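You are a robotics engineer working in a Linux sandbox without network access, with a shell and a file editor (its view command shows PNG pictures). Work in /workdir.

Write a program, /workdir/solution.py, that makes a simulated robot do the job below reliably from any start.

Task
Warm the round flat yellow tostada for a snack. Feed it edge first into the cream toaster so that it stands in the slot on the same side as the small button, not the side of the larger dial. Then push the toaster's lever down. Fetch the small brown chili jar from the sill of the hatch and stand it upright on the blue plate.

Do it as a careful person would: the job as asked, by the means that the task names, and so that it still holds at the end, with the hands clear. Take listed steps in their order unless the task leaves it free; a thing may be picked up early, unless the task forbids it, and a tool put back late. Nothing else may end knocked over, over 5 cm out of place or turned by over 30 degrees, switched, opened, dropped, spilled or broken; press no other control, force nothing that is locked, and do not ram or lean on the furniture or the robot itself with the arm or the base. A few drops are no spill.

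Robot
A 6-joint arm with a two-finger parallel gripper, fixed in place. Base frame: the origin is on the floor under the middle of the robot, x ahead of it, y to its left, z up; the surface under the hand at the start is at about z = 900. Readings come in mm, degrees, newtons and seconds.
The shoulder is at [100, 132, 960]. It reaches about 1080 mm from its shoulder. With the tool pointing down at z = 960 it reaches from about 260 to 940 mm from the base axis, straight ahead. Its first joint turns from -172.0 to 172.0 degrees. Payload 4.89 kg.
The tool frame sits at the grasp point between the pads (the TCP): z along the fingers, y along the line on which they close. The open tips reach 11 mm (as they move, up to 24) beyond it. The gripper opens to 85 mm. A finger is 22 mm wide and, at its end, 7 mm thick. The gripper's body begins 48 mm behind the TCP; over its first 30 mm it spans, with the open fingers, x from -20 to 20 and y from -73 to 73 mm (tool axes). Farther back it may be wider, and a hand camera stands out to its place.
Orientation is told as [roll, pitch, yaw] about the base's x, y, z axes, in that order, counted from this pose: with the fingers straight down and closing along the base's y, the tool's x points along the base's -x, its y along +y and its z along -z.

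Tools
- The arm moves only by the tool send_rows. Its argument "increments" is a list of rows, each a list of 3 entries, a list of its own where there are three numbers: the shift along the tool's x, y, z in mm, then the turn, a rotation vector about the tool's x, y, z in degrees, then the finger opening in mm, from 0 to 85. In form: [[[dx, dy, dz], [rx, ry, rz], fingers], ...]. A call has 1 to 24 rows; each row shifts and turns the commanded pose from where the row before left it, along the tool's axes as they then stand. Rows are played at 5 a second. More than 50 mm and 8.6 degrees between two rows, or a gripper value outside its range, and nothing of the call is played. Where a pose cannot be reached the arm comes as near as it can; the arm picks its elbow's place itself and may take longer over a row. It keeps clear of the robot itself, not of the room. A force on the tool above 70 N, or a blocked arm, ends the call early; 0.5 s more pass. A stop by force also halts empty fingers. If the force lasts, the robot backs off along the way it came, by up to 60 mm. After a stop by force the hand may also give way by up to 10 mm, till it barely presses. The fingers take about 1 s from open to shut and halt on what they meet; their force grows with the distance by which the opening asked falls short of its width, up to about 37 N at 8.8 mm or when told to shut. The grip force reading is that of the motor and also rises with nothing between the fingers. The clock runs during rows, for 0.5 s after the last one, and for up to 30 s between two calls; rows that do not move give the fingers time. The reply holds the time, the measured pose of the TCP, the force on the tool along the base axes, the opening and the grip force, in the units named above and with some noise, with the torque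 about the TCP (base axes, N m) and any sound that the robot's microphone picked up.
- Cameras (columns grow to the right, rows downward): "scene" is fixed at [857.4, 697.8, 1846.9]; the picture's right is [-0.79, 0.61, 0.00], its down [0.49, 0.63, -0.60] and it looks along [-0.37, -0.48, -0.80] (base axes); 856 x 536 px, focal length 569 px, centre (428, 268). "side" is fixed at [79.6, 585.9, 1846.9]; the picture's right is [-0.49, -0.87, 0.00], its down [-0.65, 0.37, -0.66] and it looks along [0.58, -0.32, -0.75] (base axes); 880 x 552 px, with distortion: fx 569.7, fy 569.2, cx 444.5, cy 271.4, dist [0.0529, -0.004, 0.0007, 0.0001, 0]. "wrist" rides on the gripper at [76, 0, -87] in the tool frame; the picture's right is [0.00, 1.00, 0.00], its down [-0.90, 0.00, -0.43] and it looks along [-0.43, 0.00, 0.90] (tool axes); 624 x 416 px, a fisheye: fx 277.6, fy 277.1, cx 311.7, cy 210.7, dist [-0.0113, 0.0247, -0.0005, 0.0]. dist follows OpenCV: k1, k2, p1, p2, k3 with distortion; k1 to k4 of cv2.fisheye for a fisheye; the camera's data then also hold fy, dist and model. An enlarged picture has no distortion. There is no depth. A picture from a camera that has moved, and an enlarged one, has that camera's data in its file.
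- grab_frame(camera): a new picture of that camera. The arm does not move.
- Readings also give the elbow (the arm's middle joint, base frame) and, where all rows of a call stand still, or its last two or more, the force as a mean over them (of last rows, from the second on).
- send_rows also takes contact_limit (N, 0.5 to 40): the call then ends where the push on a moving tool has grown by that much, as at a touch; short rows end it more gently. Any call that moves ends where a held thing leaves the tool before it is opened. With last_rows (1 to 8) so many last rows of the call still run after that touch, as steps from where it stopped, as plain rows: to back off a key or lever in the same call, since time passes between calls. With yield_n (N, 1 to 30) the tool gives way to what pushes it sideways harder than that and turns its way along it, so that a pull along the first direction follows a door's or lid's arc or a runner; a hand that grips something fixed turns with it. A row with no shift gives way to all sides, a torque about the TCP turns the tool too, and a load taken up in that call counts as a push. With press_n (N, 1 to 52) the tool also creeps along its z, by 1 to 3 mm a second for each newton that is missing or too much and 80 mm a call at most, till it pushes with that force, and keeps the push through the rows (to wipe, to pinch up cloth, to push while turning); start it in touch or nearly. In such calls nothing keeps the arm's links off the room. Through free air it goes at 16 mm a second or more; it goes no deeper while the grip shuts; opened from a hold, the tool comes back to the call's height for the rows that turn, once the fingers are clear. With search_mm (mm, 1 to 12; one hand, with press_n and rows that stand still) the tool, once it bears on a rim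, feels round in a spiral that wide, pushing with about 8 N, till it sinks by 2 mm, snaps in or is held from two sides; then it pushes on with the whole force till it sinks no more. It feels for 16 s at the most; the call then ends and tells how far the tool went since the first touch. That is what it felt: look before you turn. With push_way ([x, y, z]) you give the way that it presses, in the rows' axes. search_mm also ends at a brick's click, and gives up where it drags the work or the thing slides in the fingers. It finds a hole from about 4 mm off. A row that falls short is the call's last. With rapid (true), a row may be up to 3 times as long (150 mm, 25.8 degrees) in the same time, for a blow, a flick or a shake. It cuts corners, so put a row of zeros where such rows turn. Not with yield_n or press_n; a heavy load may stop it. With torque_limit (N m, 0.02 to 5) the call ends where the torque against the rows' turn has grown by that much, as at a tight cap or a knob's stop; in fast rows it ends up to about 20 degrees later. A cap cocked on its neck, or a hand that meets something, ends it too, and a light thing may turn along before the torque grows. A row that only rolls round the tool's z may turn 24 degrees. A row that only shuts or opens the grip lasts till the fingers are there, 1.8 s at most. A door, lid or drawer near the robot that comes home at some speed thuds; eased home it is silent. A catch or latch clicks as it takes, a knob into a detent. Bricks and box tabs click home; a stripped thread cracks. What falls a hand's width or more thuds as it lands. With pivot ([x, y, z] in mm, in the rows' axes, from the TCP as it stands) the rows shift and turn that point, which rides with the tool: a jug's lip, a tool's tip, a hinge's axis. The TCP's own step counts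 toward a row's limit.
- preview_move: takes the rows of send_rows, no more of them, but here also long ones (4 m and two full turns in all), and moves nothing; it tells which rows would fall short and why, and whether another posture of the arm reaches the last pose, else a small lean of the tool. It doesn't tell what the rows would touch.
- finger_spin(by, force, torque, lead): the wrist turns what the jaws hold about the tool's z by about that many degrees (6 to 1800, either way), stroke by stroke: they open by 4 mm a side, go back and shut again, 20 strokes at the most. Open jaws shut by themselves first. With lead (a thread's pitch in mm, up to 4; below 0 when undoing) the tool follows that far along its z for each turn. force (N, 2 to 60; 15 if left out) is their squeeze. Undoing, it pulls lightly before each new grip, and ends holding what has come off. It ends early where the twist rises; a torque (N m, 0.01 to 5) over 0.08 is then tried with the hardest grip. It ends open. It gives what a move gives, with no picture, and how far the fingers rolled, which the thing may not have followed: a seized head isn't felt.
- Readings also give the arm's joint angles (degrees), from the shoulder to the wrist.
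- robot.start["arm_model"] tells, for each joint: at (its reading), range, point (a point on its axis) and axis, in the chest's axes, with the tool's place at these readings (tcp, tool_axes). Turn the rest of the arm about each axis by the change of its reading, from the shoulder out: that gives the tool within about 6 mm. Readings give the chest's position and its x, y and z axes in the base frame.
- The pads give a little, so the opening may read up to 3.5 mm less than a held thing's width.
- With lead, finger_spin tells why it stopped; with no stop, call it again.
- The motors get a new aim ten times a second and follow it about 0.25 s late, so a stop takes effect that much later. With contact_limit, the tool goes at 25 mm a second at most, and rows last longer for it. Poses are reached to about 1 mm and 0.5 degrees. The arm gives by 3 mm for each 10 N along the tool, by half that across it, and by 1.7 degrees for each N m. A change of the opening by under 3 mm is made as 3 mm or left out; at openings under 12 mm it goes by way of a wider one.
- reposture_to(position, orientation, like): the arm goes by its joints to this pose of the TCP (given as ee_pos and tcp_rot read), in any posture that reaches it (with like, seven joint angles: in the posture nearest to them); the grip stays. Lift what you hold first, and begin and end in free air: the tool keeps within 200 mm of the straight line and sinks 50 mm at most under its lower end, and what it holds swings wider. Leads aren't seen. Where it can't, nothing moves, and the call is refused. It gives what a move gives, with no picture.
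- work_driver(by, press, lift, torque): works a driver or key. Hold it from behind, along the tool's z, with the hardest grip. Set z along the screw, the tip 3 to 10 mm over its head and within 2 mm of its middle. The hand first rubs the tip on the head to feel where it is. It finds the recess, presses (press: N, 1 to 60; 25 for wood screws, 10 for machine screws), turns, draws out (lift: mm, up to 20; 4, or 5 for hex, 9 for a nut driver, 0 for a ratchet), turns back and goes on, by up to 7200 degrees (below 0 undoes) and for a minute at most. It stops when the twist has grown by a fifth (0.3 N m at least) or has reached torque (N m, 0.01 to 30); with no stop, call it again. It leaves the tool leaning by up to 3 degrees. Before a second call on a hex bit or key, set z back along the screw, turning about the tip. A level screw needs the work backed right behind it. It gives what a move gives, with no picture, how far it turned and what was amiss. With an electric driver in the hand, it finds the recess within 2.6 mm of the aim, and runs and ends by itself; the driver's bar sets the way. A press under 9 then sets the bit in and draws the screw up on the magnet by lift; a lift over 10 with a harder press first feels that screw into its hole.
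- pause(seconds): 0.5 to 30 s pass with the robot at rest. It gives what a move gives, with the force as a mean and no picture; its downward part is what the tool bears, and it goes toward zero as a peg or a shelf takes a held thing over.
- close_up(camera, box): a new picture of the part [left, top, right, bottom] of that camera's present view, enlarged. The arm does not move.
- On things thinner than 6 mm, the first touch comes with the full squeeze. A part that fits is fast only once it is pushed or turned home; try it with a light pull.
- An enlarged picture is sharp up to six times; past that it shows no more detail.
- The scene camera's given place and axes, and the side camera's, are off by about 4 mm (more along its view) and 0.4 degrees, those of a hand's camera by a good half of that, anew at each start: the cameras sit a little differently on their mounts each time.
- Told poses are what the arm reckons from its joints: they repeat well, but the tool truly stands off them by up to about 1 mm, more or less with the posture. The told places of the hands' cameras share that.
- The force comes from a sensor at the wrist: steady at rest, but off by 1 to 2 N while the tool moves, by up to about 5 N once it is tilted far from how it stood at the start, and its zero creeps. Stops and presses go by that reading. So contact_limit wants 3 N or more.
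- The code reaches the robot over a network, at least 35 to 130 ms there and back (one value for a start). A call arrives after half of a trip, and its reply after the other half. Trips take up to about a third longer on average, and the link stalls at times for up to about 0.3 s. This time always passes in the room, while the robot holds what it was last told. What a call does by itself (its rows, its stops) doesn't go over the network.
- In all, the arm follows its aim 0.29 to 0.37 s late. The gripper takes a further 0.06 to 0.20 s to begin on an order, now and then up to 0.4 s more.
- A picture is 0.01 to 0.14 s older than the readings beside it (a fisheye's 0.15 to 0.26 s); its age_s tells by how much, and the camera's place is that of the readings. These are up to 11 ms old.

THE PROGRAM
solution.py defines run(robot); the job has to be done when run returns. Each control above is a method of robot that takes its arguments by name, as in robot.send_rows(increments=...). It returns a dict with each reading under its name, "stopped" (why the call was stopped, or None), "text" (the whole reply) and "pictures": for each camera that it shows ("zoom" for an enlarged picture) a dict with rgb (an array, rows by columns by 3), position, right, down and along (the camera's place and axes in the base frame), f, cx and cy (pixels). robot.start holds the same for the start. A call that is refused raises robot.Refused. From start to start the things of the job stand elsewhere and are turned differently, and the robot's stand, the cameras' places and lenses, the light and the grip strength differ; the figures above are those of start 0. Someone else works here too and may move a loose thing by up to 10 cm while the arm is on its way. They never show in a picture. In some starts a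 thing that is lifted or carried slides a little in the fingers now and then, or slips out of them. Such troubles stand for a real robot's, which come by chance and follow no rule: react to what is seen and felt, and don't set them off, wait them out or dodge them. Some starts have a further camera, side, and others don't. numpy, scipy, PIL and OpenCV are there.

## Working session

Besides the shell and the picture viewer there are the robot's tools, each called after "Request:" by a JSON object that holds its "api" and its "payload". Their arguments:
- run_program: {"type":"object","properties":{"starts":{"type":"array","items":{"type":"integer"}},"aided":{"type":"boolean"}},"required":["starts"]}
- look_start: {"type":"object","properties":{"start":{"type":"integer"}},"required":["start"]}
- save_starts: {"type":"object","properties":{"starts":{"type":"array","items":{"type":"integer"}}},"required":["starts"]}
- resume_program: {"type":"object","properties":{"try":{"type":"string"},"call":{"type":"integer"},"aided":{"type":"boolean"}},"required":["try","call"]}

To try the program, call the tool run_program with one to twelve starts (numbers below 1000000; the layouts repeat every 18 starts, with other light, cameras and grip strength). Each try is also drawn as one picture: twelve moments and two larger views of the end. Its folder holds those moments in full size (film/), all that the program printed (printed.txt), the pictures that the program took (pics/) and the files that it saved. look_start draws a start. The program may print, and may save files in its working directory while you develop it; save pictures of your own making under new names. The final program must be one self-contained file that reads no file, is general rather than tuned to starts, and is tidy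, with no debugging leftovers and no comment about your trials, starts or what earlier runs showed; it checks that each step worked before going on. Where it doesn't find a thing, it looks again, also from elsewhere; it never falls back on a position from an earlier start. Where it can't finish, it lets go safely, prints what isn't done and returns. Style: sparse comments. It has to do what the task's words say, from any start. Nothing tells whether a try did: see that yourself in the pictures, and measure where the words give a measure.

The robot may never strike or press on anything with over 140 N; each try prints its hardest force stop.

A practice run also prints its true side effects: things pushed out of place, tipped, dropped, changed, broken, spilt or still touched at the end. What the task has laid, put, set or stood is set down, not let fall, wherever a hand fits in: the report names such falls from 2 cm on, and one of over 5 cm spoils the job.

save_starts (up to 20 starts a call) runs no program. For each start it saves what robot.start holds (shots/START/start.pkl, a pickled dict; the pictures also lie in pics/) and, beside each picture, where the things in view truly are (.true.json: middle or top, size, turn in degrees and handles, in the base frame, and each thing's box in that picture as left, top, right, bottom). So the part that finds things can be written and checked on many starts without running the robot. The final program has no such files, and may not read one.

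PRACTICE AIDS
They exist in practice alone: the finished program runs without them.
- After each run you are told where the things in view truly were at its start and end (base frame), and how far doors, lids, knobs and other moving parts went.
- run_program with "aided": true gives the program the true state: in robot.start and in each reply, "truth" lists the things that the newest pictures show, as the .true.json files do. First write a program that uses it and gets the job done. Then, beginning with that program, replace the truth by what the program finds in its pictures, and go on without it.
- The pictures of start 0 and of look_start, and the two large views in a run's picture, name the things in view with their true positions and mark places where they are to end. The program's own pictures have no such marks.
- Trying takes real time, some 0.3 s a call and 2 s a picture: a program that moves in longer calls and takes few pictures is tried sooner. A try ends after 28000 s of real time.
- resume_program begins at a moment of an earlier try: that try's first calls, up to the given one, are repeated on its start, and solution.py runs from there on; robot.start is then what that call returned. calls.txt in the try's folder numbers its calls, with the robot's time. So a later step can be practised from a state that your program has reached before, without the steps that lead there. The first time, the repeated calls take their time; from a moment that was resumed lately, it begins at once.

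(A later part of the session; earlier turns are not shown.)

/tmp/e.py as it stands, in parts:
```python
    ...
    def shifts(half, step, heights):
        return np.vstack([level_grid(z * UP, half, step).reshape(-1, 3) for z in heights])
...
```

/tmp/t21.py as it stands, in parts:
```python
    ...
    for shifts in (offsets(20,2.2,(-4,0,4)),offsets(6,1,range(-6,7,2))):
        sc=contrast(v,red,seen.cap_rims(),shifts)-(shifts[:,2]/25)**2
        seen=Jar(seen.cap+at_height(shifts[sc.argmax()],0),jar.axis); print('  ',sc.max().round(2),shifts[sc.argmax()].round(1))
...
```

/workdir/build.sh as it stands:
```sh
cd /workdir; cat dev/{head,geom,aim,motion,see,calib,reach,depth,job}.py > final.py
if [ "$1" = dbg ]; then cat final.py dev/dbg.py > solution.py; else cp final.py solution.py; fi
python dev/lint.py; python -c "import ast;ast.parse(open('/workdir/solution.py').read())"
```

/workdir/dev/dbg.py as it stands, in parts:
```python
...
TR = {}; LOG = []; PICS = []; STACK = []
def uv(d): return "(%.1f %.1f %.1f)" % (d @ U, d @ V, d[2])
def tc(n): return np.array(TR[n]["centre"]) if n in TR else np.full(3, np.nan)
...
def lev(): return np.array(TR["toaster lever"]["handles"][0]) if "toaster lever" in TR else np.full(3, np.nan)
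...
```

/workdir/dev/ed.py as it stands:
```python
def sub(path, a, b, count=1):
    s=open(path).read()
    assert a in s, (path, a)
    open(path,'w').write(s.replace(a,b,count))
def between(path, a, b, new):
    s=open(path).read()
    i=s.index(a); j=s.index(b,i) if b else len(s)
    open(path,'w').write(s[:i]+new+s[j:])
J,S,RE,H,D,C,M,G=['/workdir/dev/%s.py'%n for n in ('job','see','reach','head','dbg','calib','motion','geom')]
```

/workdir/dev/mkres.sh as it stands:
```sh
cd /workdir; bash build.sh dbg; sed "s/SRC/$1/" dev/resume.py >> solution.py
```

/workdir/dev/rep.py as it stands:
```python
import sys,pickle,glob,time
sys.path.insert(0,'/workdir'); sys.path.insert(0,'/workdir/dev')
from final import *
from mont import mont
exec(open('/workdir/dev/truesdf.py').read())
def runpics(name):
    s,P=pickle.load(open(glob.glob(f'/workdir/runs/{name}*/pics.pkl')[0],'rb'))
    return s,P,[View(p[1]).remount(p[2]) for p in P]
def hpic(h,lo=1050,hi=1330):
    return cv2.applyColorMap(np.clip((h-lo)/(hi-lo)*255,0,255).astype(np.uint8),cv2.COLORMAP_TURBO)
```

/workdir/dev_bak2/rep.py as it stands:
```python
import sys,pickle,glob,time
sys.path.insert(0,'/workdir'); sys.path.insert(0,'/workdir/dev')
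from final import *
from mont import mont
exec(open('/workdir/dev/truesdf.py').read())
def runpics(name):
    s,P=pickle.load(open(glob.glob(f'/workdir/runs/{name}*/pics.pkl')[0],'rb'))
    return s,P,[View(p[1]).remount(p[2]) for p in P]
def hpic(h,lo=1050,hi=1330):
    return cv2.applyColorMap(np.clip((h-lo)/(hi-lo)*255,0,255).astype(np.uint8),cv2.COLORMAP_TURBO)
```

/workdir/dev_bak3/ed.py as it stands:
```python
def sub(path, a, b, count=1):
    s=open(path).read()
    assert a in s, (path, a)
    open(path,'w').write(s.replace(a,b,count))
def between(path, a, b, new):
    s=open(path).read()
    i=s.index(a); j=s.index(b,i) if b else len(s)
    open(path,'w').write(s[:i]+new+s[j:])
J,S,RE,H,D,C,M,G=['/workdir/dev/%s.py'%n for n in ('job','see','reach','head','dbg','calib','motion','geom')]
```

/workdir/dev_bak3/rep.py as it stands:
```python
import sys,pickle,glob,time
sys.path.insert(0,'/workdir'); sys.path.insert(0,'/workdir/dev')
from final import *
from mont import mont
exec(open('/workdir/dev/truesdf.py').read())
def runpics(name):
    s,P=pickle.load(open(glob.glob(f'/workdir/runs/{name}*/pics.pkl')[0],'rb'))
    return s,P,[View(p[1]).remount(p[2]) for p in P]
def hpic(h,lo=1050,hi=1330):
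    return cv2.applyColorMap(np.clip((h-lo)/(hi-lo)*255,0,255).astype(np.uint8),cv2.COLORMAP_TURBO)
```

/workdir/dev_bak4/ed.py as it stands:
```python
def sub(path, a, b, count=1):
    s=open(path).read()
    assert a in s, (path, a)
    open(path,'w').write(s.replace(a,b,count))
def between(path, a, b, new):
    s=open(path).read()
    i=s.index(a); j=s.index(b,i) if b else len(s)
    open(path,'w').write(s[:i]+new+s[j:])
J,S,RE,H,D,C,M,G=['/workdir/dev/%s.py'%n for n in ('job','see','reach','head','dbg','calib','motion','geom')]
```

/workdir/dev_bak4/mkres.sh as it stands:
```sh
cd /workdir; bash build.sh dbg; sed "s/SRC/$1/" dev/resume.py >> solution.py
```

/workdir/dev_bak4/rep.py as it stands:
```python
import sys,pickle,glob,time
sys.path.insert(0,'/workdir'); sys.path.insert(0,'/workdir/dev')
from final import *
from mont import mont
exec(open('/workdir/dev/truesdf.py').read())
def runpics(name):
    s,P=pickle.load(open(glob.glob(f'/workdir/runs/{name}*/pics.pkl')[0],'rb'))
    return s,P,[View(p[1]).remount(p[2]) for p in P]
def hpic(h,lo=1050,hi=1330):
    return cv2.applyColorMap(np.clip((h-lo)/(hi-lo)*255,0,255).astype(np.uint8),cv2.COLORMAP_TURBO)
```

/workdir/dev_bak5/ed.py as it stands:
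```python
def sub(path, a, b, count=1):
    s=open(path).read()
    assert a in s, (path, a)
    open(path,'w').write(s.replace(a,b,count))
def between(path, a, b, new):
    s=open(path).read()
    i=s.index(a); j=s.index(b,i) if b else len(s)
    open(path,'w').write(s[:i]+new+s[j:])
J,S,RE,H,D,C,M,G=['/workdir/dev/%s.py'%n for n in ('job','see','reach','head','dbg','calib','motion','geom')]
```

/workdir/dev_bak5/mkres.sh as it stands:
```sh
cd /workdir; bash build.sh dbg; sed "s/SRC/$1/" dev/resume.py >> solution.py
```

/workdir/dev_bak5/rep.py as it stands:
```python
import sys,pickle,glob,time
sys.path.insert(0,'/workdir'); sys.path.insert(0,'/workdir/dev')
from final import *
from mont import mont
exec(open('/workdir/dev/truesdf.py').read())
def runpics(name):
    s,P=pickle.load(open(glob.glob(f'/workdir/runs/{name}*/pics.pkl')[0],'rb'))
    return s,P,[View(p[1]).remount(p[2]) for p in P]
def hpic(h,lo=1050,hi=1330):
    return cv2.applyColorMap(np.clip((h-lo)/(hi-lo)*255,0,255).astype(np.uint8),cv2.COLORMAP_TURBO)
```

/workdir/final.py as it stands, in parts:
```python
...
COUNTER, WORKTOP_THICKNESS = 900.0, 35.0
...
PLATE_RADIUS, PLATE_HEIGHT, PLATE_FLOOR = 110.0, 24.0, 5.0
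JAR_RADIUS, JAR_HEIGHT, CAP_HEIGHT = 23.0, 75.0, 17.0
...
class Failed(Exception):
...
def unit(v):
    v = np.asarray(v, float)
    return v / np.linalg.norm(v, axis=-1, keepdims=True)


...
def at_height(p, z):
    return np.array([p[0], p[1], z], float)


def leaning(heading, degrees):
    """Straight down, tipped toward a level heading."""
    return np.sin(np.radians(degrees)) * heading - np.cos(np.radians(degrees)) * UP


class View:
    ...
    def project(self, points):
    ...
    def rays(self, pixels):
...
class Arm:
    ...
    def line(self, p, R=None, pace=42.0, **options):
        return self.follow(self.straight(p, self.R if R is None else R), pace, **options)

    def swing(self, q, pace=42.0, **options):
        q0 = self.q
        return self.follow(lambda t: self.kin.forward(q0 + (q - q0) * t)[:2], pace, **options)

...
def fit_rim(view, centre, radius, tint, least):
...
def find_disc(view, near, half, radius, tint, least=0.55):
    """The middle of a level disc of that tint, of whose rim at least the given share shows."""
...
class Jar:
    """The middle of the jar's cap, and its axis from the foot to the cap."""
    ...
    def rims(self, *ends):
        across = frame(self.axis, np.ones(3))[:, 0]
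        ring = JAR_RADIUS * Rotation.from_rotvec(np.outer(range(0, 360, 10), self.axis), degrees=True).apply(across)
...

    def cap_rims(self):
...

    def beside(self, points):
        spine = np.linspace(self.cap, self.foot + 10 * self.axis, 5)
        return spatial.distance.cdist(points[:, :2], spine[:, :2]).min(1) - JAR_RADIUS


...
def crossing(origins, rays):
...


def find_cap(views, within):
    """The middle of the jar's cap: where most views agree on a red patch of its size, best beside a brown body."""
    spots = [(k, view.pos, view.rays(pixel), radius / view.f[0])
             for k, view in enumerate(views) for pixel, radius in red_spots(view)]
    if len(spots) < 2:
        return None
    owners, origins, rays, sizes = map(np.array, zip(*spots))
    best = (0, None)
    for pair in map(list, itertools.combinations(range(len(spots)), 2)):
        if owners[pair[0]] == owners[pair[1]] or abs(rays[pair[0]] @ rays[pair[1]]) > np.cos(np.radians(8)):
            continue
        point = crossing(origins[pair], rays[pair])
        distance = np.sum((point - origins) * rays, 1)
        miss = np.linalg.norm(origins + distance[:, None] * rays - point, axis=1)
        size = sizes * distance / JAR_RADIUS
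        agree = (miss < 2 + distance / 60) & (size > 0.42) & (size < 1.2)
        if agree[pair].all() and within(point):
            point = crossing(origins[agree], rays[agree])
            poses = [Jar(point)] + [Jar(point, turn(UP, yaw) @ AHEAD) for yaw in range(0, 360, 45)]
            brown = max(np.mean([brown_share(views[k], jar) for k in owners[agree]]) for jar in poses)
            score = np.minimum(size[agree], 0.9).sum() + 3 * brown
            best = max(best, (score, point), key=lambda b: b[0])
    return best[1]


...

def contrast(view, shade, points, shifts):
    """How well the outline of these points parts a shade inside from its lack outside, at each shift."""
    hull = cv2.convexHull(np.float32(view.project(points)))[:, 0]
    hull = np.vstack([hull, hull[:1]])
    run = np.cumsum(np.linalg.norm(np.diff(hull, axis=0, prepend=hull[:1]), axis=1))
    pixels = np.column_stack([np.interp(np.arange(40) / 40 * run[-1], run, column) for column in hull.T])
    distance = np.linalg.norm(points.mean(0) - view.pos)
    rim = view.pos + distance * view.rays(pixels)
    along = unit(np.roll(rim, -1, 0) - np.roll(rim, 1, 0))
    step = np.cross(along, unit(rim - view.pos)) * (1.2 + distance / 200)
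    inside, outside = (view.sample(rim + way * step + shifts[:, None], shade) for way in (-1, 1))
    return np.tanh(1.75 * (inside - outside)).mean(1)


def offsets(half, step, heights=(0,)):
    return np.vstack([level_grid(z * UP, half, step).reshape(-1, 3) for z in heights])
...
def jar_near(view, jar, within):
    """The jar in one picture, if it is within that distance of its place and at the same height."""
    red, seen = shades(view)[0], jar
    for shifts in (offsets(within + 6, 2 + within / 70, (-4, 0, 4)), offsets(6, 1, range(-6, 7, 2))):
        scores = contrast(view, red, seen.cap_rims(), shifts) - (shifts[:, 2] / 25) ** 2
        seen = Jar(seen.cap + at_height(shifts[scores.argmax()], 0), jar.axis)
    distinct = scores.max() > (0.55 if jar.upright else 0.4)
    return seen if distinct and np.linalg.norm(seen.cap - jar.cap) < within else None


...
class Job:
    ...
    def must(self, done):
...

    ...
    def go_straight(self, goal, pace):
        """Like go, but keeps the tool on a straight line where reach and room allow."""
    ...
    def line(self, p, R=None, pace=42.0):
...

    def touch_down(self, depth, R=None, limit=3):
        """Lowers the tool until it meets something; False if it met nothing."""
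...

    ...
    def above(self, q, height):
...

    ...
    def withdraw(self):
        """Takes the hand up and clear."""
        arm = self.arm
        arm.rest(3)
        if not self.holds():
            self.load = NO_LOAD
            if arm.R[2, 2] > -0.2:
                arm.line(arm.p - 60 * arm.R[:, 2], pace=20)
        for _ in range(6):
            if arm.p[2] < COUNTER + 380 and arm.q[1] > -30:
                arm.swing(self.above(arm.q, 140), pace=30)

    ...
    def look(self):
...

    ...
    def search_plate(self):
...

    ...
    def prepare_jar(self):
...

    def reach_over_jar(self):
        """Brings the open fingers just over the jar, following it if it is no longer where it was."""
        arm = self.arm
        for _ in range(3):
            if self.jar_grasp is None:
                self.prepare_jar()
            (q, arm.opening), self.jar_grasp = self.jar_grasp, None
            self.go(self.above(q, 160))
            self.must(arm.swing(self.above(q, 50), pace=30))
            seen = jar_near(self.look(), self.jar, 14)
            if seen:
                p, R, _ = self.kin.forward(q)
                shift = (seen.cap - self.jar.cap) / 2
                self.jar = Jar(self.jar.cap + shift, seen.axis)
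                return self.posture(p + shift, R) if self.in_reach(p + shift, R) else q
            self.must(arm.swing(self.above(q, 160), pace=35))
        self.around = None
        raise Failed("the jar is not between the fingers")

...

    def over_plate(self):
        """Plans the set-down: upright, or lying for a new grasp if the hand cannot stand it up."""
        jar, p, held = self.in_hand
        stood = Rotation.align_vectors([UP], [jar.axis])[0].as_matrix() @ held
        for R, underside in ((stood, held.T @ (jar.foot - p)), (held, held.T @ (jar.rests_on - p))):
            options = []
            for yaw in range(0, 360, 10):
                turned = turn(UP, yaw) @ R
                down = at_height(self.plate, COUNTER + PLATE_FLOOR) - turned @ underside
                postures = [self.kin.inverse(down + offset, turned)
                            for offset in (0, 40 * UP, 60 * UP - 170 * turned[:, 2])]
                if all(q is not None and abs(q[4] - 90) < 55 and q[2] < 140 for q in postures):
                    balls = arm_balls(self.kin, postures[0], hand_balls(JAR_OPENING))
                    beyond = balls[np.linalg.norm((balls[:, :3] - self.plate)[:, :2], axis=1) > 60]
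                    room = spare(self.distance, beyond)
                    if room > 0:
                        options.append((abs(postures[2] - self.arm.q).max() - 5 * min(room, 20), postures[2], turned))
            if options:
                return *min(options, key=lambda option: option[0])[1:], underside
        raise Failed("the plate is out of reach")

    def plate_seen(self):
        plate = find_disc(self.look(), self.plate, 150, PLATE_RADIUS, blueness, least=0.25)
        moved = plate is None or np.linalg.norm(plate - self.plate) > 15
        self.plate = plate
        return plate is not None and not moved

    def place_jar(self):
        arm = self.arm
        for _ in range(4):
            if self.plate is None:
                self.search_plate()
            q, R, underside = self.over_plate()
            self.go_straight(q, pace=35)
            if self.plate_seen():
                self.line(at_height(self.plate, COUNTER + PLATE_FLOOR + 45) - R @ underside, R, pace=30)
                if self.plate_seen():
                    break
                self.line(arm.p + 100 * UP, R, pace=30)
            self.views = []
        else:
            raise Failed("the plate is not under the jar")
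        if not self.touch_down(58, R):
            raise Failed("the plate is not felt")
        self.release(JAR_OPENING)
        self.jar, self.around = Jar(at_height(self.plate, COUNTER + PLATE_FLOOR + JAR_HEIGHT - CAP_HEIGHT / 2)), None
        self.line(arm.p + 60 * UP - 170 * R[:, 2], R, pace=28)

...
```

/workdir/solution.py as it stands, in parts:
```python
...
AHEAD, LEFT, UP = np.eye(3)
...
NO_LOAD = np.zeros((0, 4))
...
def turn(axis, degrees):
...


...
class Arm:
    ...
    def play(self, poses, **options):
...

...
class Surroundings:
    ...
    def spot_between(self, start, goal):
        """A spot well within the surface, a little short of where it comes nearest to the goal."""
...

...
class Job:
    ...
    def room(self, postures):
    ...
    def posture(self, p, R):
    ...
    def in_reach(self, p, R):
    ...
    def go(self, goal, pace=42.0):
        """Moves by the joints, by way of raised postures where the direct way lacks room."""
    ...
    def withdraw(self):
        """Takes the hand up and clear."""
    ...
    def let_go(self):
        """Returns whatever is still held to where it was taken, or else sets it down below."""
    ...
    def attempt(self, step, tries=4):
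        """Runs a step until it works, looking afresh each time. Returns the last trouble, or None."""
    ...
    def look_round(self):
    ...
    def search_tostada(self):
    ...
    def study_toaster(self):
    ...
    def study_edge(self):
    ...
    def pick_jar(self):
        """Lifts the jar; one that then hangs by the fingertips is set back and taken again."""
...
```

View /workdir/m.png

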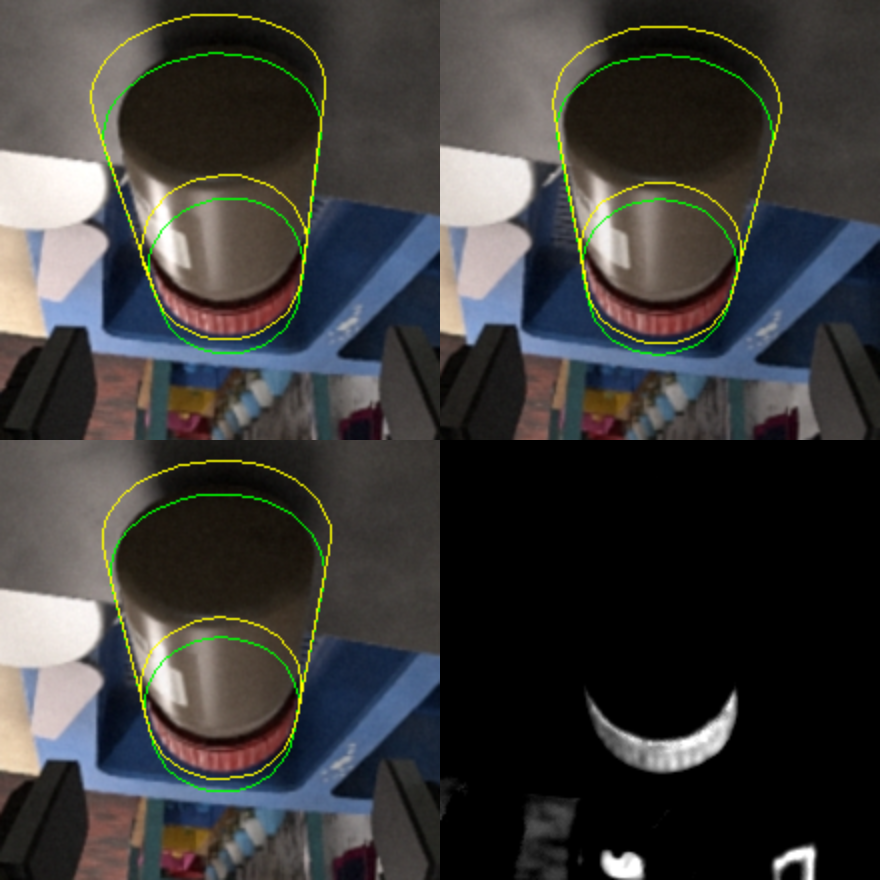

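```bash
cd /workdir && cat > /tmp/e2.py <<'E'
exec(open('/workdir/dev/ed.py').read())
sub(S,'''def contrast(view, shade, points, shifts):
    """How well the outline of these points parts a shade inside from its lack outside, at each shift."""
''','''def contrast(view, shade, points, shifts, screen=None):
    """How well the outline of these points, where no screen hides it, parts a shade from its lack, at each shift."""
''')
sub(S,'''    step = np.cross(along, unit(rim - view.pos)) * (1.2 + distance / 200)
''','''    step = np.cross(along, unit(rim - view.pos)) * (1.2 + distance / 200)
    if screen is not None:
        shown = spatial.Delaunay(view.project(screen)).find_simplex(view.project(rim - step)) < 0
        if shown.sum() >= 8:
            rim, step = rim[shown], step[shown]
''')
sub(S,'''        scores = contrast(view, red, seen.cap_rims(), shifts) - (shifts[:, 2] / 25) ** 2
''','''        scores = contrast(view, red, seen.cap_rims(), shifts, seen.screen(view)) - (shifts[:, 2] / 25) ** 2
''')
sub(S,'''    def beside(self, points):''','''    def screen(self, view):
        """The body, if it lies before the cap in this view."""
        neck = self.top - CAP_HEIGHT * self.axis
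        return self.rims(neck, self.foot) if (view.pos - neck) @ self.axis < 0 else None

    def beside(self, points):''')
sub(J,'''        arm = self.arm
        for _ in range(3):
            if self.jar_grasp is None:
                self.prepare_jar()
''','''        arm, doubted = self.arm, None
        for _ in range(3):
            if self.jar_grasp is None:
                self.prepare_jar()
''')
sub(J,'''            self.must(arm.swing(self.above(q, 160), pace=35))
        self.around = None
''','''            # Two looks from above that agree outweigh an unclear picture from close by.
            if doubted is not None and np.linalg.norm(self.jar.cap - doubted.cap) < 5:
                return q
            doubted = self.jar
            self.must(arm.swing(self.above(q, 160), pace=35))
        self.around = None
''')
E
python /tmp/e2.py && bash build.sh dbg && sed -i 's/sc=contrast(v,red,seen.cap_rims(),shifts)/sc=contrast(v,red,seen.cap_rims(),shifts,seen.screen(v))/' /tmp/t21.py && python /tmp/t21.py
```

```text
[ 0.9 -2.1 -0.5 -0.1  0.1 -0. ]
cap [ 686.3  766.1 1094.9]
jar [ 669.8  738.  1093.5] [0.5  0.87 0.  ]
   0.8 [ -9.  -15.6   0. ]
   0.78 [ 1.  4. -2.]
cap [ 685.7  765.6 1096.1]
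jar [ 669.4  738.  1093.5] [0.53 0.85 0.  ]
   0.76 [ -9.  -15.6   0. ]
   0.77 [ 2.  6. -2.]
cap [ 685.7  766.  1095.2]
jar [ 669.3  738.4 1093.5] [0.53 0.85 0.  ]
   0.77 [-11.2 -15.6   0. ]
   0.77 [ 3.  4. -2.]
```

View /workdir/m.png

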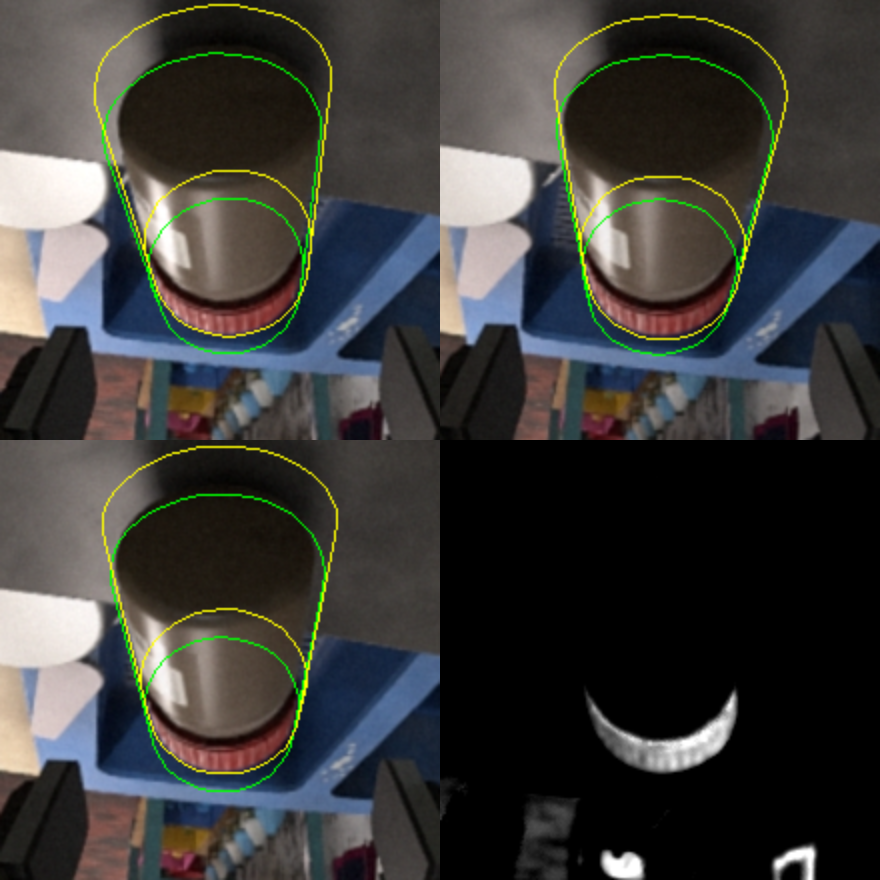

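Request:
{"api": "save_starts", "payload": {"starts": [129]}}

```text
shots/129: start.pkl, pics/000_scene.true.json, pics/000_wrist.true.json, pics/000_side.true.json
```

```bash
cd /workdir && cat > /tmp/e3.py <<'E'
exec(open('/workdir/dev/ed.py').read())
sub(S,'''    distinct = scores.max() > (0.55 if jar.upright else 0.4)
    return seen if distinct and np.linalg.norm(seen.cap - jar.cap) < within else None
''','''    moved = np.cross(jar.axis, np.cross(seen.cap - jar.cap, jar.axis))
    distinct = scores.max() > (0.55 if jar.upright else 0.4)
    return Jar(jar.cap + moved, jar.axis) if distinct and np.linalg.norm(moved) < within else None
''')
sub(S,'''    """The jar in one picture, if it is within that distance of its place and at the same height."""''',
'''    """The jar in one picture, if it is at the same height and its axis is within that distance of its place."""''')
E
python /tmp/e3.py && python - <<'E'
import json,pickle,numpy as np
from PIL import Image
D='/workdir/runs/035_start129/pics/'
def load(n,cam='wrist'):
    d=json.load(open(D+'%03d_%s.json'%(n,cam))); d['rgb']=np.array(Image.open(D+'%03d_%s.png'%(n,cam)).convert('RGB')); return d
s=pickle.load(open('/workdir/shots/129/start.pkl','rb')); s.pop('truth',None); s['pictures']['wrist']=load(0)
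pickle.dump((s,[([],load(n)) for n in (2,5,7,10,12,15)]),open('/workdir/runs/035_start129/pics.pkl','wb'))
E
bash dev/mkres.sh 035_start129
```

```text
(no output)
```

Request:
{"api": "resume_program", "payload": {"try": "035_start129", "call": 108}}

```text
start 129: the program ran to its end; ended at 551 s after 164 calls; force stops 0; side effects: chili jar o1 tipped; chili jar o1 on the floor; picture: runs/037_start129/film.png
truly, at the start (base frame, mm): dry tostada middle [682.0, -276.0, 902.0], turned -127.0 degrees; toaster lever middle [849.0, 29.0, 1026.0], slid to -0.0 (shut 0.0, open 76.0); chili jar middle [560.0, 802.0, 1107.0], turned 32.0 degrees; lunch plate middle [617.0, 201.0, 912.0], turned -51.0 degrees
truly, at the end (base frame, mm): dry tostada middle [850.0, 59.0, 1073.0], turned -99.0 degrees; toaster lever middle [849.0, 29.0, 1026.0], slid to -0.0 (shut 0.0, open 76.0); lunch plate middle [617.0, 201.0, 912.0], turned -51.0 degrees; black wooden block middle [391.0, 804.0, 1197.0], turned 135.0 degrees; vinegar bottle middle [495.0, 658.0, 1145.0], turned -45.0 degrees
truly, parts that move: toaster lever slides from 0 (shut) to 76 (open) mm: -0 at the start, -0 to 76 on the way, -0 at the end; toaster browning dial turns from 0 (shut) to 250 (open) degrees: 100 at the start, 100 to 100 on the way, 100 at the end; top school drawer slides from 0 (shut) to 400 (open) mm: 0 at the start, 0 to 0 on the way, 0 at the end; top baking drawer slides from 0 (shut) to 400 (open) mm: 0 at the start, 0 to 0 on the way, 0 at the end; toaster cancel button slides from 0 (shut) to 2 (open) mm: -0 at the start, -0 to -0 on the way, -0 at the end
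POP@236; survey@252 (32.1 -121.8 -13.5) lying [0.5  0.87 0.  ]; make_room@252 room 26; pick_jar@278 41.7 h-6 l30; carry_off@281 (461.0 750.9 44.0); place_jar@296 (384.7 465.3 195.0); survey@313 (-389.0 -466.6 -179.0) lying [0.47 0.88 0.  ]; make_room@313 room 25; pick_jar@338 42.9 h-5 l40; carry_off@340 (461.0 750.9 44.0); !place_jar@390 row 15: the held thing left the tool; the ; !survey@472 the jar is not seen; !survey@548 the jar is not seen; tidy_up@549 ; the jar is not seen None
```

```bash
cd /workdir && awk '/pick_jar@278/{f=1} f' runs/037_start129/log.txt | sed 's/| \[.*//; s/F=\[[^]]*\]//' | cut -c1-130 | awk '/!place_jar@390/{print; exit} 1'
```

```text
pick_jar@278 41.7 h-6 l30
  ['carry_off'] t=281.0 p=[ 748.6  497.1 1163.5]  gap=41.7/22  
carry_off@281 (461.0 750.9 44.0)
  ['place_jar'] t=284.5 p=[ 568.4  127.3 1137.9]  gap=41.7/21  
  ['place_jar'] t=287.2 p=[612.6 196.2 979. ]  gap=41.7/21  
  ['place_jar'] t=291.7 p=[612.4 196.  936.8]  gap=41.7/21 stopped in row 18: the force on the tool changed by as much  
  ['place_jar'] t=293.2 p=[612.4 196.  936.8]  gap=68.7/0  
  ['place_jar'] t=295.9 p=[ 571.2  122.4 1144. ]  gap=68.7/0  
place_jar@296 (384.7 465.3 195.0)
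  [] t=297.5 p=[ 571.2  122.5 1144. ]  gap=68.7/0  
  [] t=299.6 p=[ 508.7  139.5 1259.2]  gap=68.7/0  
  [] t=301.7 p=[ 407.9  166.3 1361.9]  gap=68.7/0  
  ['survey'] t=305.2 p=[ 439.4  109.7 1240.1]  gap=68.7/0  
  ['survey'] t=307.1 p=[ 515.5  105.2 1239.1]  gap=68.7/0  
  ['survey'] t=309.3 p=[ 481.4  167.  1237.6]  gap=68.7/0  
  ['survey'] t=311.2 p=[ 453.7  242.4 1237.1]  gap=68.7/0  
  ['survey'] t=313.0 p=[ 398.7  190.5 1237.7]  gap=68.7/0  
survey@313 (-389.0 -466.6 -179.0) lying [0.47 0.88 0.  ]
make_room@313 room 25
  ['pick_jar'] t=328.0 p=[ 604.8  198.1 1092.7]  gap=68.7/0  
  ['pick_jar'] t=329.9 p=[618.1 203.5 983.3]  gap=68.7/0  
  ['pick_jar'] t=333.4 p=[617.7 203.4 933.1]  gap=68.7/0  
  ['pick_jar'] t=335.5 p=[617.6 202.8 933.7]  gap=42.9/22  
  ['pick_jar'] t=338.1 p=[617.  203.8 997.9]  gap=42.9/21  
pick_jar@338 42.9 h-5 l40
  ['carry_off'] t=340.2 p=[ 598.7  197.1 1116.1]  gap=42.0/21  
carry_off@340 (461.0 750.9 44.0)
  ['place_jar'] t=344.1 p=[ 497.5  122.9 1117.1]  gap=42.0/21  
  ['place_jar'] t=346.8 p=[604.9 193.5 993.6]  gap=42.0/22  
  ['place_jar'] t=349.1 p=[ 605.1  193.6 1094.4]  gap=42.0/21  
  ['place_jar'] t=352.6 p=[ 511.8  -64.8 1413. ]  gap=42.0/21  
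  ['place_jar'] t=357.8 p=[ 663.9   67.6 1386.7]  gap=42.0/20  
  ['place_jar'] t=362.7 p=[ 634.1  335.7 1117.3]  gap=42.0/20  
  ['place_jar'] t=365.4 p=[616.6 214.3 995. ]  gap=42.0/20  
  ['place_jar'] t=367.6 p=[ 616.8  214.4 1094.1]  gap=42.0/20  
  ['place_jar'] t=371.7 p=[ 512.6  -64.7 1415. ]  gap=42.0/21  
  ['place_jar'] t=377.0 p=[ 663.    68.8 1384.5]  gap=42.0/20  
  ['place_jar'] t=381.5 p=[ 632.3  336.  1118.3]  gap=42.0/20  
  ['place_jar'] t=384.1 p=[616.6 213.1 995.5]  gap=42.0/20  
  ['place_jar'] t=386.4 p=[ 616.2  213.3 1095.4]  gap=42.0/20  
  ['place_jar'] t=390.0 p=[ 534.8  -50.2 1380. ]  gap=0.0/15 thudstopped in row 15: the held thing left the tool; the command 
!place_jar@390 row 15: the held thing left the tool; the 
```

View /workdir/runs/037_start129/film.png

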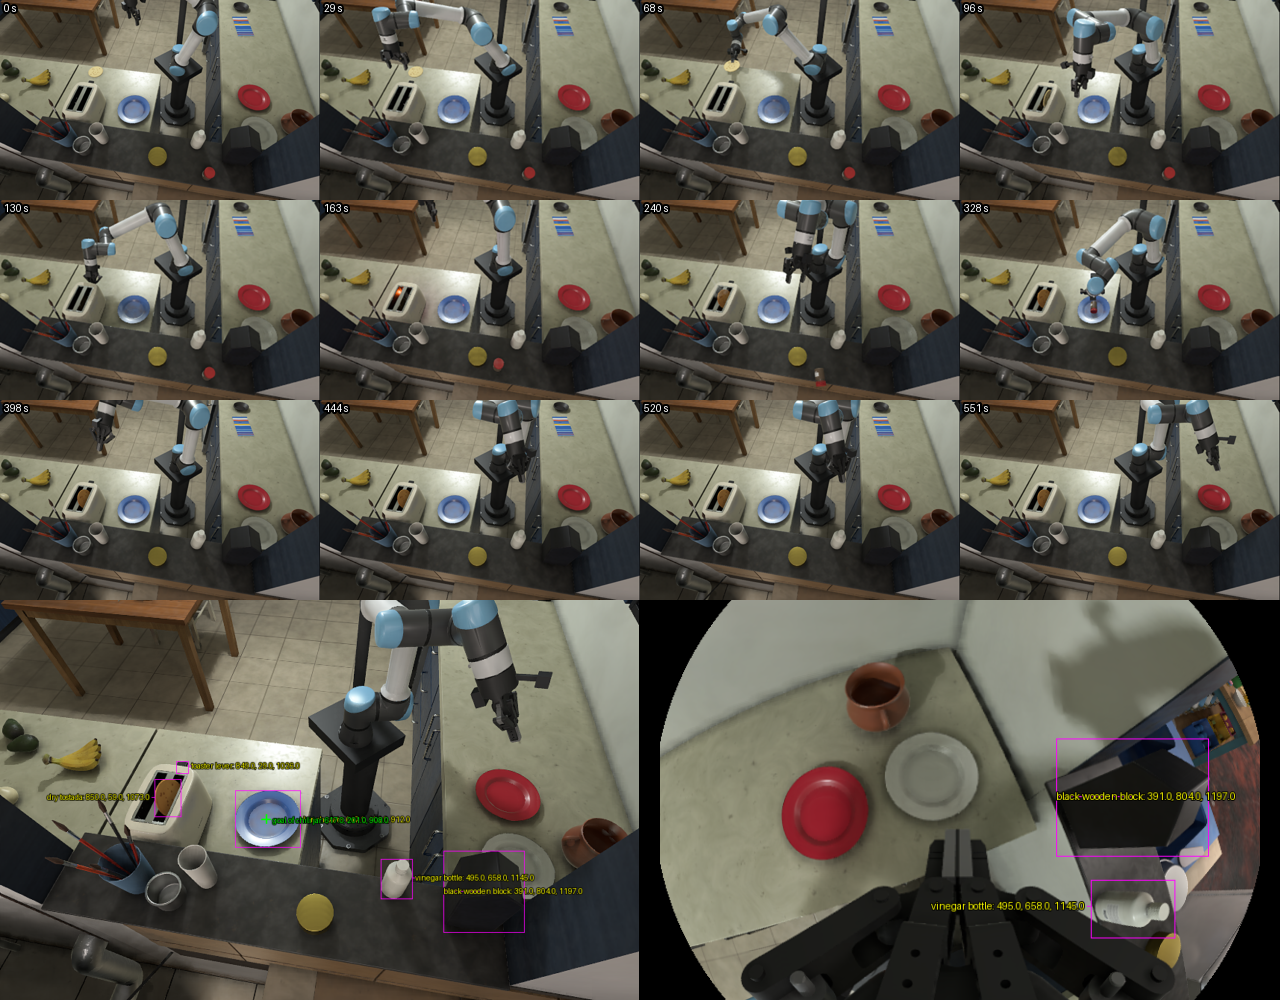

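```bash
cd /workdir && cat > /tmp/t22.py <<'E'
exec(open('/workdir/dev/rep.py').read())
from PIL import Image
s,P,Vs=runpics('037_start129')
idx=[k for k,p in enumerate(P) if p[0] and p[0][-1]=='place_jar']; print(idx,[int(P[k][3][2]) for k in idx])
pl=np.array([617,201,924.]); ims=[]
for k in [idx[i] for i in (2,3,6,7)]:
    v=Vs[k]; im=v.rgb.copy(); f=find_disc(v,pl,150,PLATE_RADIUS,blueness,least=0.25); print(k,f, fit_rim(v,pl,110,blueness,0.05))
    a=np.radians(np.arange(0,360,6)); 
    for p in v.project(pl+110*np.c_[np.cos(a),np.sin(a),0*a]): cv2.circle(im,tuple(np.int32(p)),1,(0,255,0),-1)
    ims.append(cv2.resize(im,None,fx=.75,fy=.75))
Image.fromarray(np.vstack([np.hstack(ims[:2]),np.hstack(ims[2:])])).save('/workdir/m.png')
E
python /tmp/t22.py
```

```text
[8, 9, 17, 18, 19, 20, 21, 22, 23, 24, 25, 26] [1137, 979, 1117, 993, 1413, 1386, 1117, 995, 1415, 1384, 1118, 995]
17 [608.93136357 196.57629515 924.        ] (np.float64(1.0), array([608.95405727, 196.59791483, 924.        ]))
18 None (np.float64(0.17777777777777778), array([609.29786557, 196.88513933, 924.        ]))
21 [615.86812768 209.21807136 924.        ] (np.float64(0.7777777777777778), array([615.87550962, 209.22115585, 924.        ]))
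22 None None
```

View /workdir/m.png

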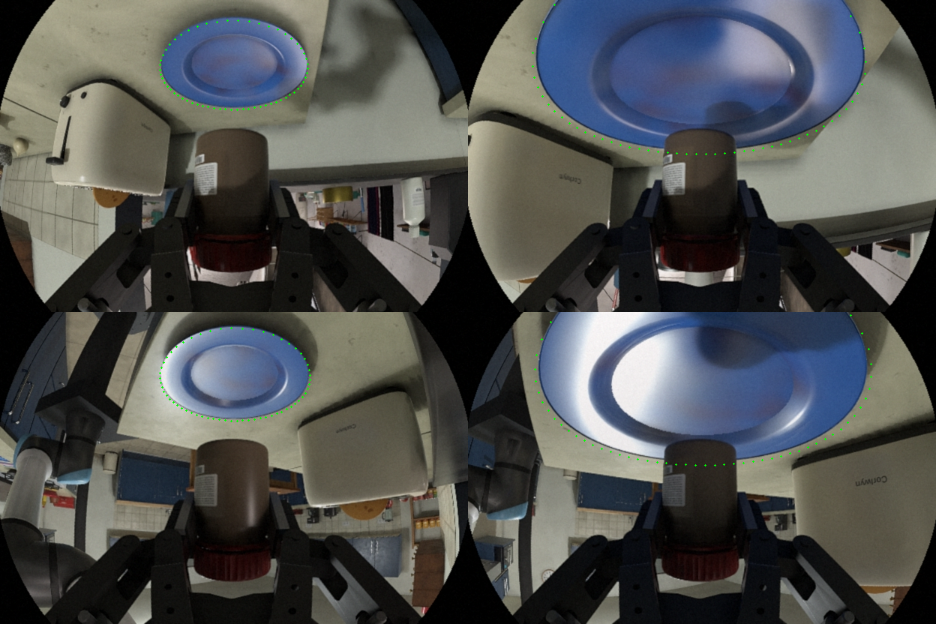

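```bash
cd /workdir && cat > /tmp/e4.py <<'E'
exec(open('/workdir/dev/ed.py').read())
between(J,"    def plate_seen(self):","        if not self.touch_down(58, R):",'''    def plate_below(self):
        return find_disc(self.look(), self.plate, 150, PLATE_RADIUS, blueness, least=0.25)

    def reach_over_plate(self):
        """Brings the jar over the plate, following the plate if it is no longer where it was."""
        for _ in range(4):
            q, R, underside = self.plan_set_down()
            self.go_straight(q, pace=35)
            before, self.plate = self.plate, self.plate_below()
            if self.plate is None:
                self.views = []
                self.search_plate()
                self.go_straight(q, pace=35)
            if agree(before, self.plate, 15):
                return R, underside
        raise Failed("the plate is not under the jar")

    def place_jar(self):
        arm, doubted = self.arm, None
        for _ in range(3):
            R, underside = self.reach_over_plate()
            self.line(at_height(self.plate, COUNTER + PLATE_FLOOR + 45) - R @ underside, R, pace=30)
            if agree(doubted, self.plate, 15) or agree(self.plate_below(), self.plate, 15):
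                break
            doubted = self.plate
        else:
            raise Failed("the plate is not under the jar")
''')
sub(J,'''    def over_plate(self):
        """Plans the set-down: upright, or lying for a new grasp if the hand cannot stand it up."""''',
'''    def plan_set_down(self):
        """Upright, or lying for a new grasp if the hand cannot stand the jar up."""''')
sub(J,'''            if doubted is not None and np.linalg.norm(self.jar.cap - doubted.cap) < 5:
                return q
            doubted = self.jar
''','''            if agree(doubted, self.jar.cap, 5):
                return q
            doubted = self.jar.cap
''')
sub(H,'''def leaning(''','''def agree(seen, place, within):
    return seen is not None and np.linalg.norm(seen - place) < within


def leaning(''') if 'def leaning(' in open(H).read() else sub(G,'''def leaning(''','''def agree(seen, place, within):
    return seen is not None and np.linalg.norm(seen - place) < within


def leaning(''')
sub(S,'''        agree = (miss < 2 + distance / 60) & (size > 0.42) & (size < 1.2)
        if agree[pair].all() and within(point):
            point = crossing(origins[agree], rays[agree])''','''        fitting = (miss < 2 + distance / 60) & (size > 0.42) & (size < 1.2)
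        if fitting[pair].all() and within(point):
            point = crossing(origins[fitting], rays[fitting])''')
sub(S,"for k in owners[agree]])","for k in owners[fitting]])")
sub(S,"size[agree], 0.9)","size[fitting], 0.9)")
E
python /tmp/e4.py && grep -n "agree" dev/{head,geom,see,job}.py | cut -c1-140; bash dev/mkres.sh 035_start129
```

```text
dev/geom.py:26:def agree(seen, place, within):
dev/see.py:236:    """The middle of the jar's cap: where most views agree on a red patch of its size, best beside a brown body."""
dev/job.py:186:        def agreed(views):
dev/job.py:191:        return self.search(agreed, name)
dev/job.py:525:            # Two looks from above that agree outweigh an unclear picture from close by.
dev/job.py:526:            if agree(doubted, self.jar.cap, 5):
dev/job.py:612:            if agree(before, self.plate, 15):
dev/job.py:621:            if agree(doubted, self.plate, 15) or agree(self.plate_below(), self.plate, 15):
```

Request:
{"api": "resume_program", "payload": {"try": "035_start129", "call": 108}}

```text
start 129: the program ran to its end; ended at 364 s after 65 calls; force stops 0; side effects: none; picture: runs/038_start129/film.png
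truly, at the start (base frame, mm): dry tostada middle [682.0, -276.0, 902.0], turned -127.0 degrees; toaster lever middle [849.0, 29.0, 1026.0], slid to -0.0 (shut 0.0, open 76.0); chili jar middle [560.0, 802.0, 1107.0], turned 32.0 degrees; lunch plate middle [617.0, 201.0, 912.0], turned -51.0 degrees
truly, at the end (base frame, mm): dry tostada middle [850.0, 59.0, 1073.0], turned -99.0 degrees; toaster lever middle [849.0, 29.0, 1026.0], slid to -0.0 (shut 0.0, open 76.0); chili jar middle [608.0, 200.0, 942.0], turned -23.0 degrees; lunch plate middle [617.0, 201.0, 912.0], turned -51.0 degrees
truly, parts that move: toaster lever slides from 0 (shut) to 76 (open) mm: -0 at the start, -0 to 75.4 on the way, -0 at the end; toaster cancel button slides from 0 (shut) to 2 (open) mm: -0 at the start, -0 to -0 on the way, -0 at the end; toaster browning dial turns from 0 (shut) to 250 (open) degrees: 100 at the start, 100 to 100 on the way, 100 at the end
POP@236; survey@252 (31.8 -122.0 -13.5) lying [0.5  0.87 0.  ]; make_room@252 room 26; pick_jar@278 41.7 h-6 l30; carry_off@281 (461.0 750.9 44.0); place_jar@296 (384.7 465.3 195.0); survey@313 (-388.5 -468.2 -179.0) lying [0.44 0.9  0.  ]; make_room@313 room 24; pick_jar@339 43.2 h-6 l40; carry_off@341 (461.0 750.9 44.0); place_jar@361 (384.7 465.3 195.0); tidy_up@361 ; None None
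```

```bash
cd /workdir
cat > dev/exp_drop.py <<'E'


def _run(robot):
    global QUIET
    QUIET = True
    rng = np.random.default_rng(int(abs(sum(robot.start["pictures"]["wrist"]["rgb"][200, 300].astype(int))) + abs(sum(robot.start["pictures"]["scene"]["position"])) * 10))
    job = Job(robot); arm = job.arm
    job.look_round(); job.study_toaster(); job.search_tostada(); job.search_plate(); job.study_edge(); job.prepare_jar()
    h = at_height(lev(), 0)
    home = job.jar.foot; spot = job.around.spot_between(home, job.plate)
    def take():
        if job.jar_grasp is None: job.prepare_jar()
        job.pick_jar()
    for episode in range(EPISODES):
        if job.attempt(take) or not job.in_hand[0].upright: print("no take"); break
        job.solids.pop("things on the counter", None)
        jar, p, R0 = job.in_hand
        try:
            job.must(arm.swing(job.above(arm.q, 250 if episode else 60), pace=30))
            for _ in range(40):
                on = rng.random() < 0.6
                a, b = (home + 60 * UP, at_height(spot, home[2] + 75)) if on else (at_height(spot, 1150), at_height(job.plate, 1080))
                d = a + (b - a) * rng.uniform(0.0 if on else 0.4, 0.9); w = unit(b - a)
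                tilt = turn(turn(UP, rng.uniform(0, 360)) @ AHEAD, rng.uniform(15, 28))
                ok = None
                for yaw in sorted(range(-180, 180, 15), key=abs):
                    R = tilt @ turn(UP, yaw) @ R0; off = R @ R0.T @ (jar.foot - p)
                    ps = [d - off + w * s for s in (-20, 0, 20, 40, 60)]
                    if all(job.in_reach(x, R) for x in ps):
                        qs = [job.posture(x, R) for x in ps]
                        if abs(qs[0] - arm.q).max() < 150 and abs(qs[0][4] - 90) < 60 and job.room(qs) > 22: ok = 1; break
                if ok: break
            if not ok: print("no drop pose"); job.let_go(); break
            job.go(job.above(qs[0], 120), pace=35); job.must(arm.swing(qs[0], pace=25))
            arm.opening = 70.0
            arm.play([(x, R) for x in ps[1:]])
        except Failed as e:
            print("(slip)", end=" ")
        job.load = NO_LOAD; job.jar = job.around = job.jar_grasp = None; job.views = []
        job.withdraw(); t0 = arm.time
        global FIRST
        FIRST = None
        LOG.append("EPISODE %d" % episode)
        r = job.attempt(job.serve_jar, tries=6)
        print("E%d %s -> %s %.0fs@%.0f %s" % (episode, FIRST and "%s/%s" % (uv(FIRST[0] - h).replace(".0", ""), FIRST[1]), r or "ok", arm.time - t0, t0, (tc("chili jar") - tc("lunch plate")).round()))
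        if r: break
    job.attempt(job.tidy_up)
_survey = Job.survey
FIRST = None
def survey(self):
    global FIRST
    try: _survey(self)
    finally:
        if FIRST is None and "chili jar" in TR: FIRST = tc("chili jar").round(), TR["chili jar"].get("tilt")
Job.survey = survey
import builtins
def print(*a, **k):
    s = str(a[0]) if a else ""
    if s.startswith(("E", "!", "no ", "(slip")): builtins.print(*a, **k)
EPISODES = 4
E
cat > dev/mkd.sh <<'E'
cd /workdir; bash build.sh dbg; cat dev/exp_drop.py >> solution.py
E
bash dev/mkd.sh; python -c "import ast;ast.parse(open('/workdir/solution.py').read())"
```

```text
(no output)
```

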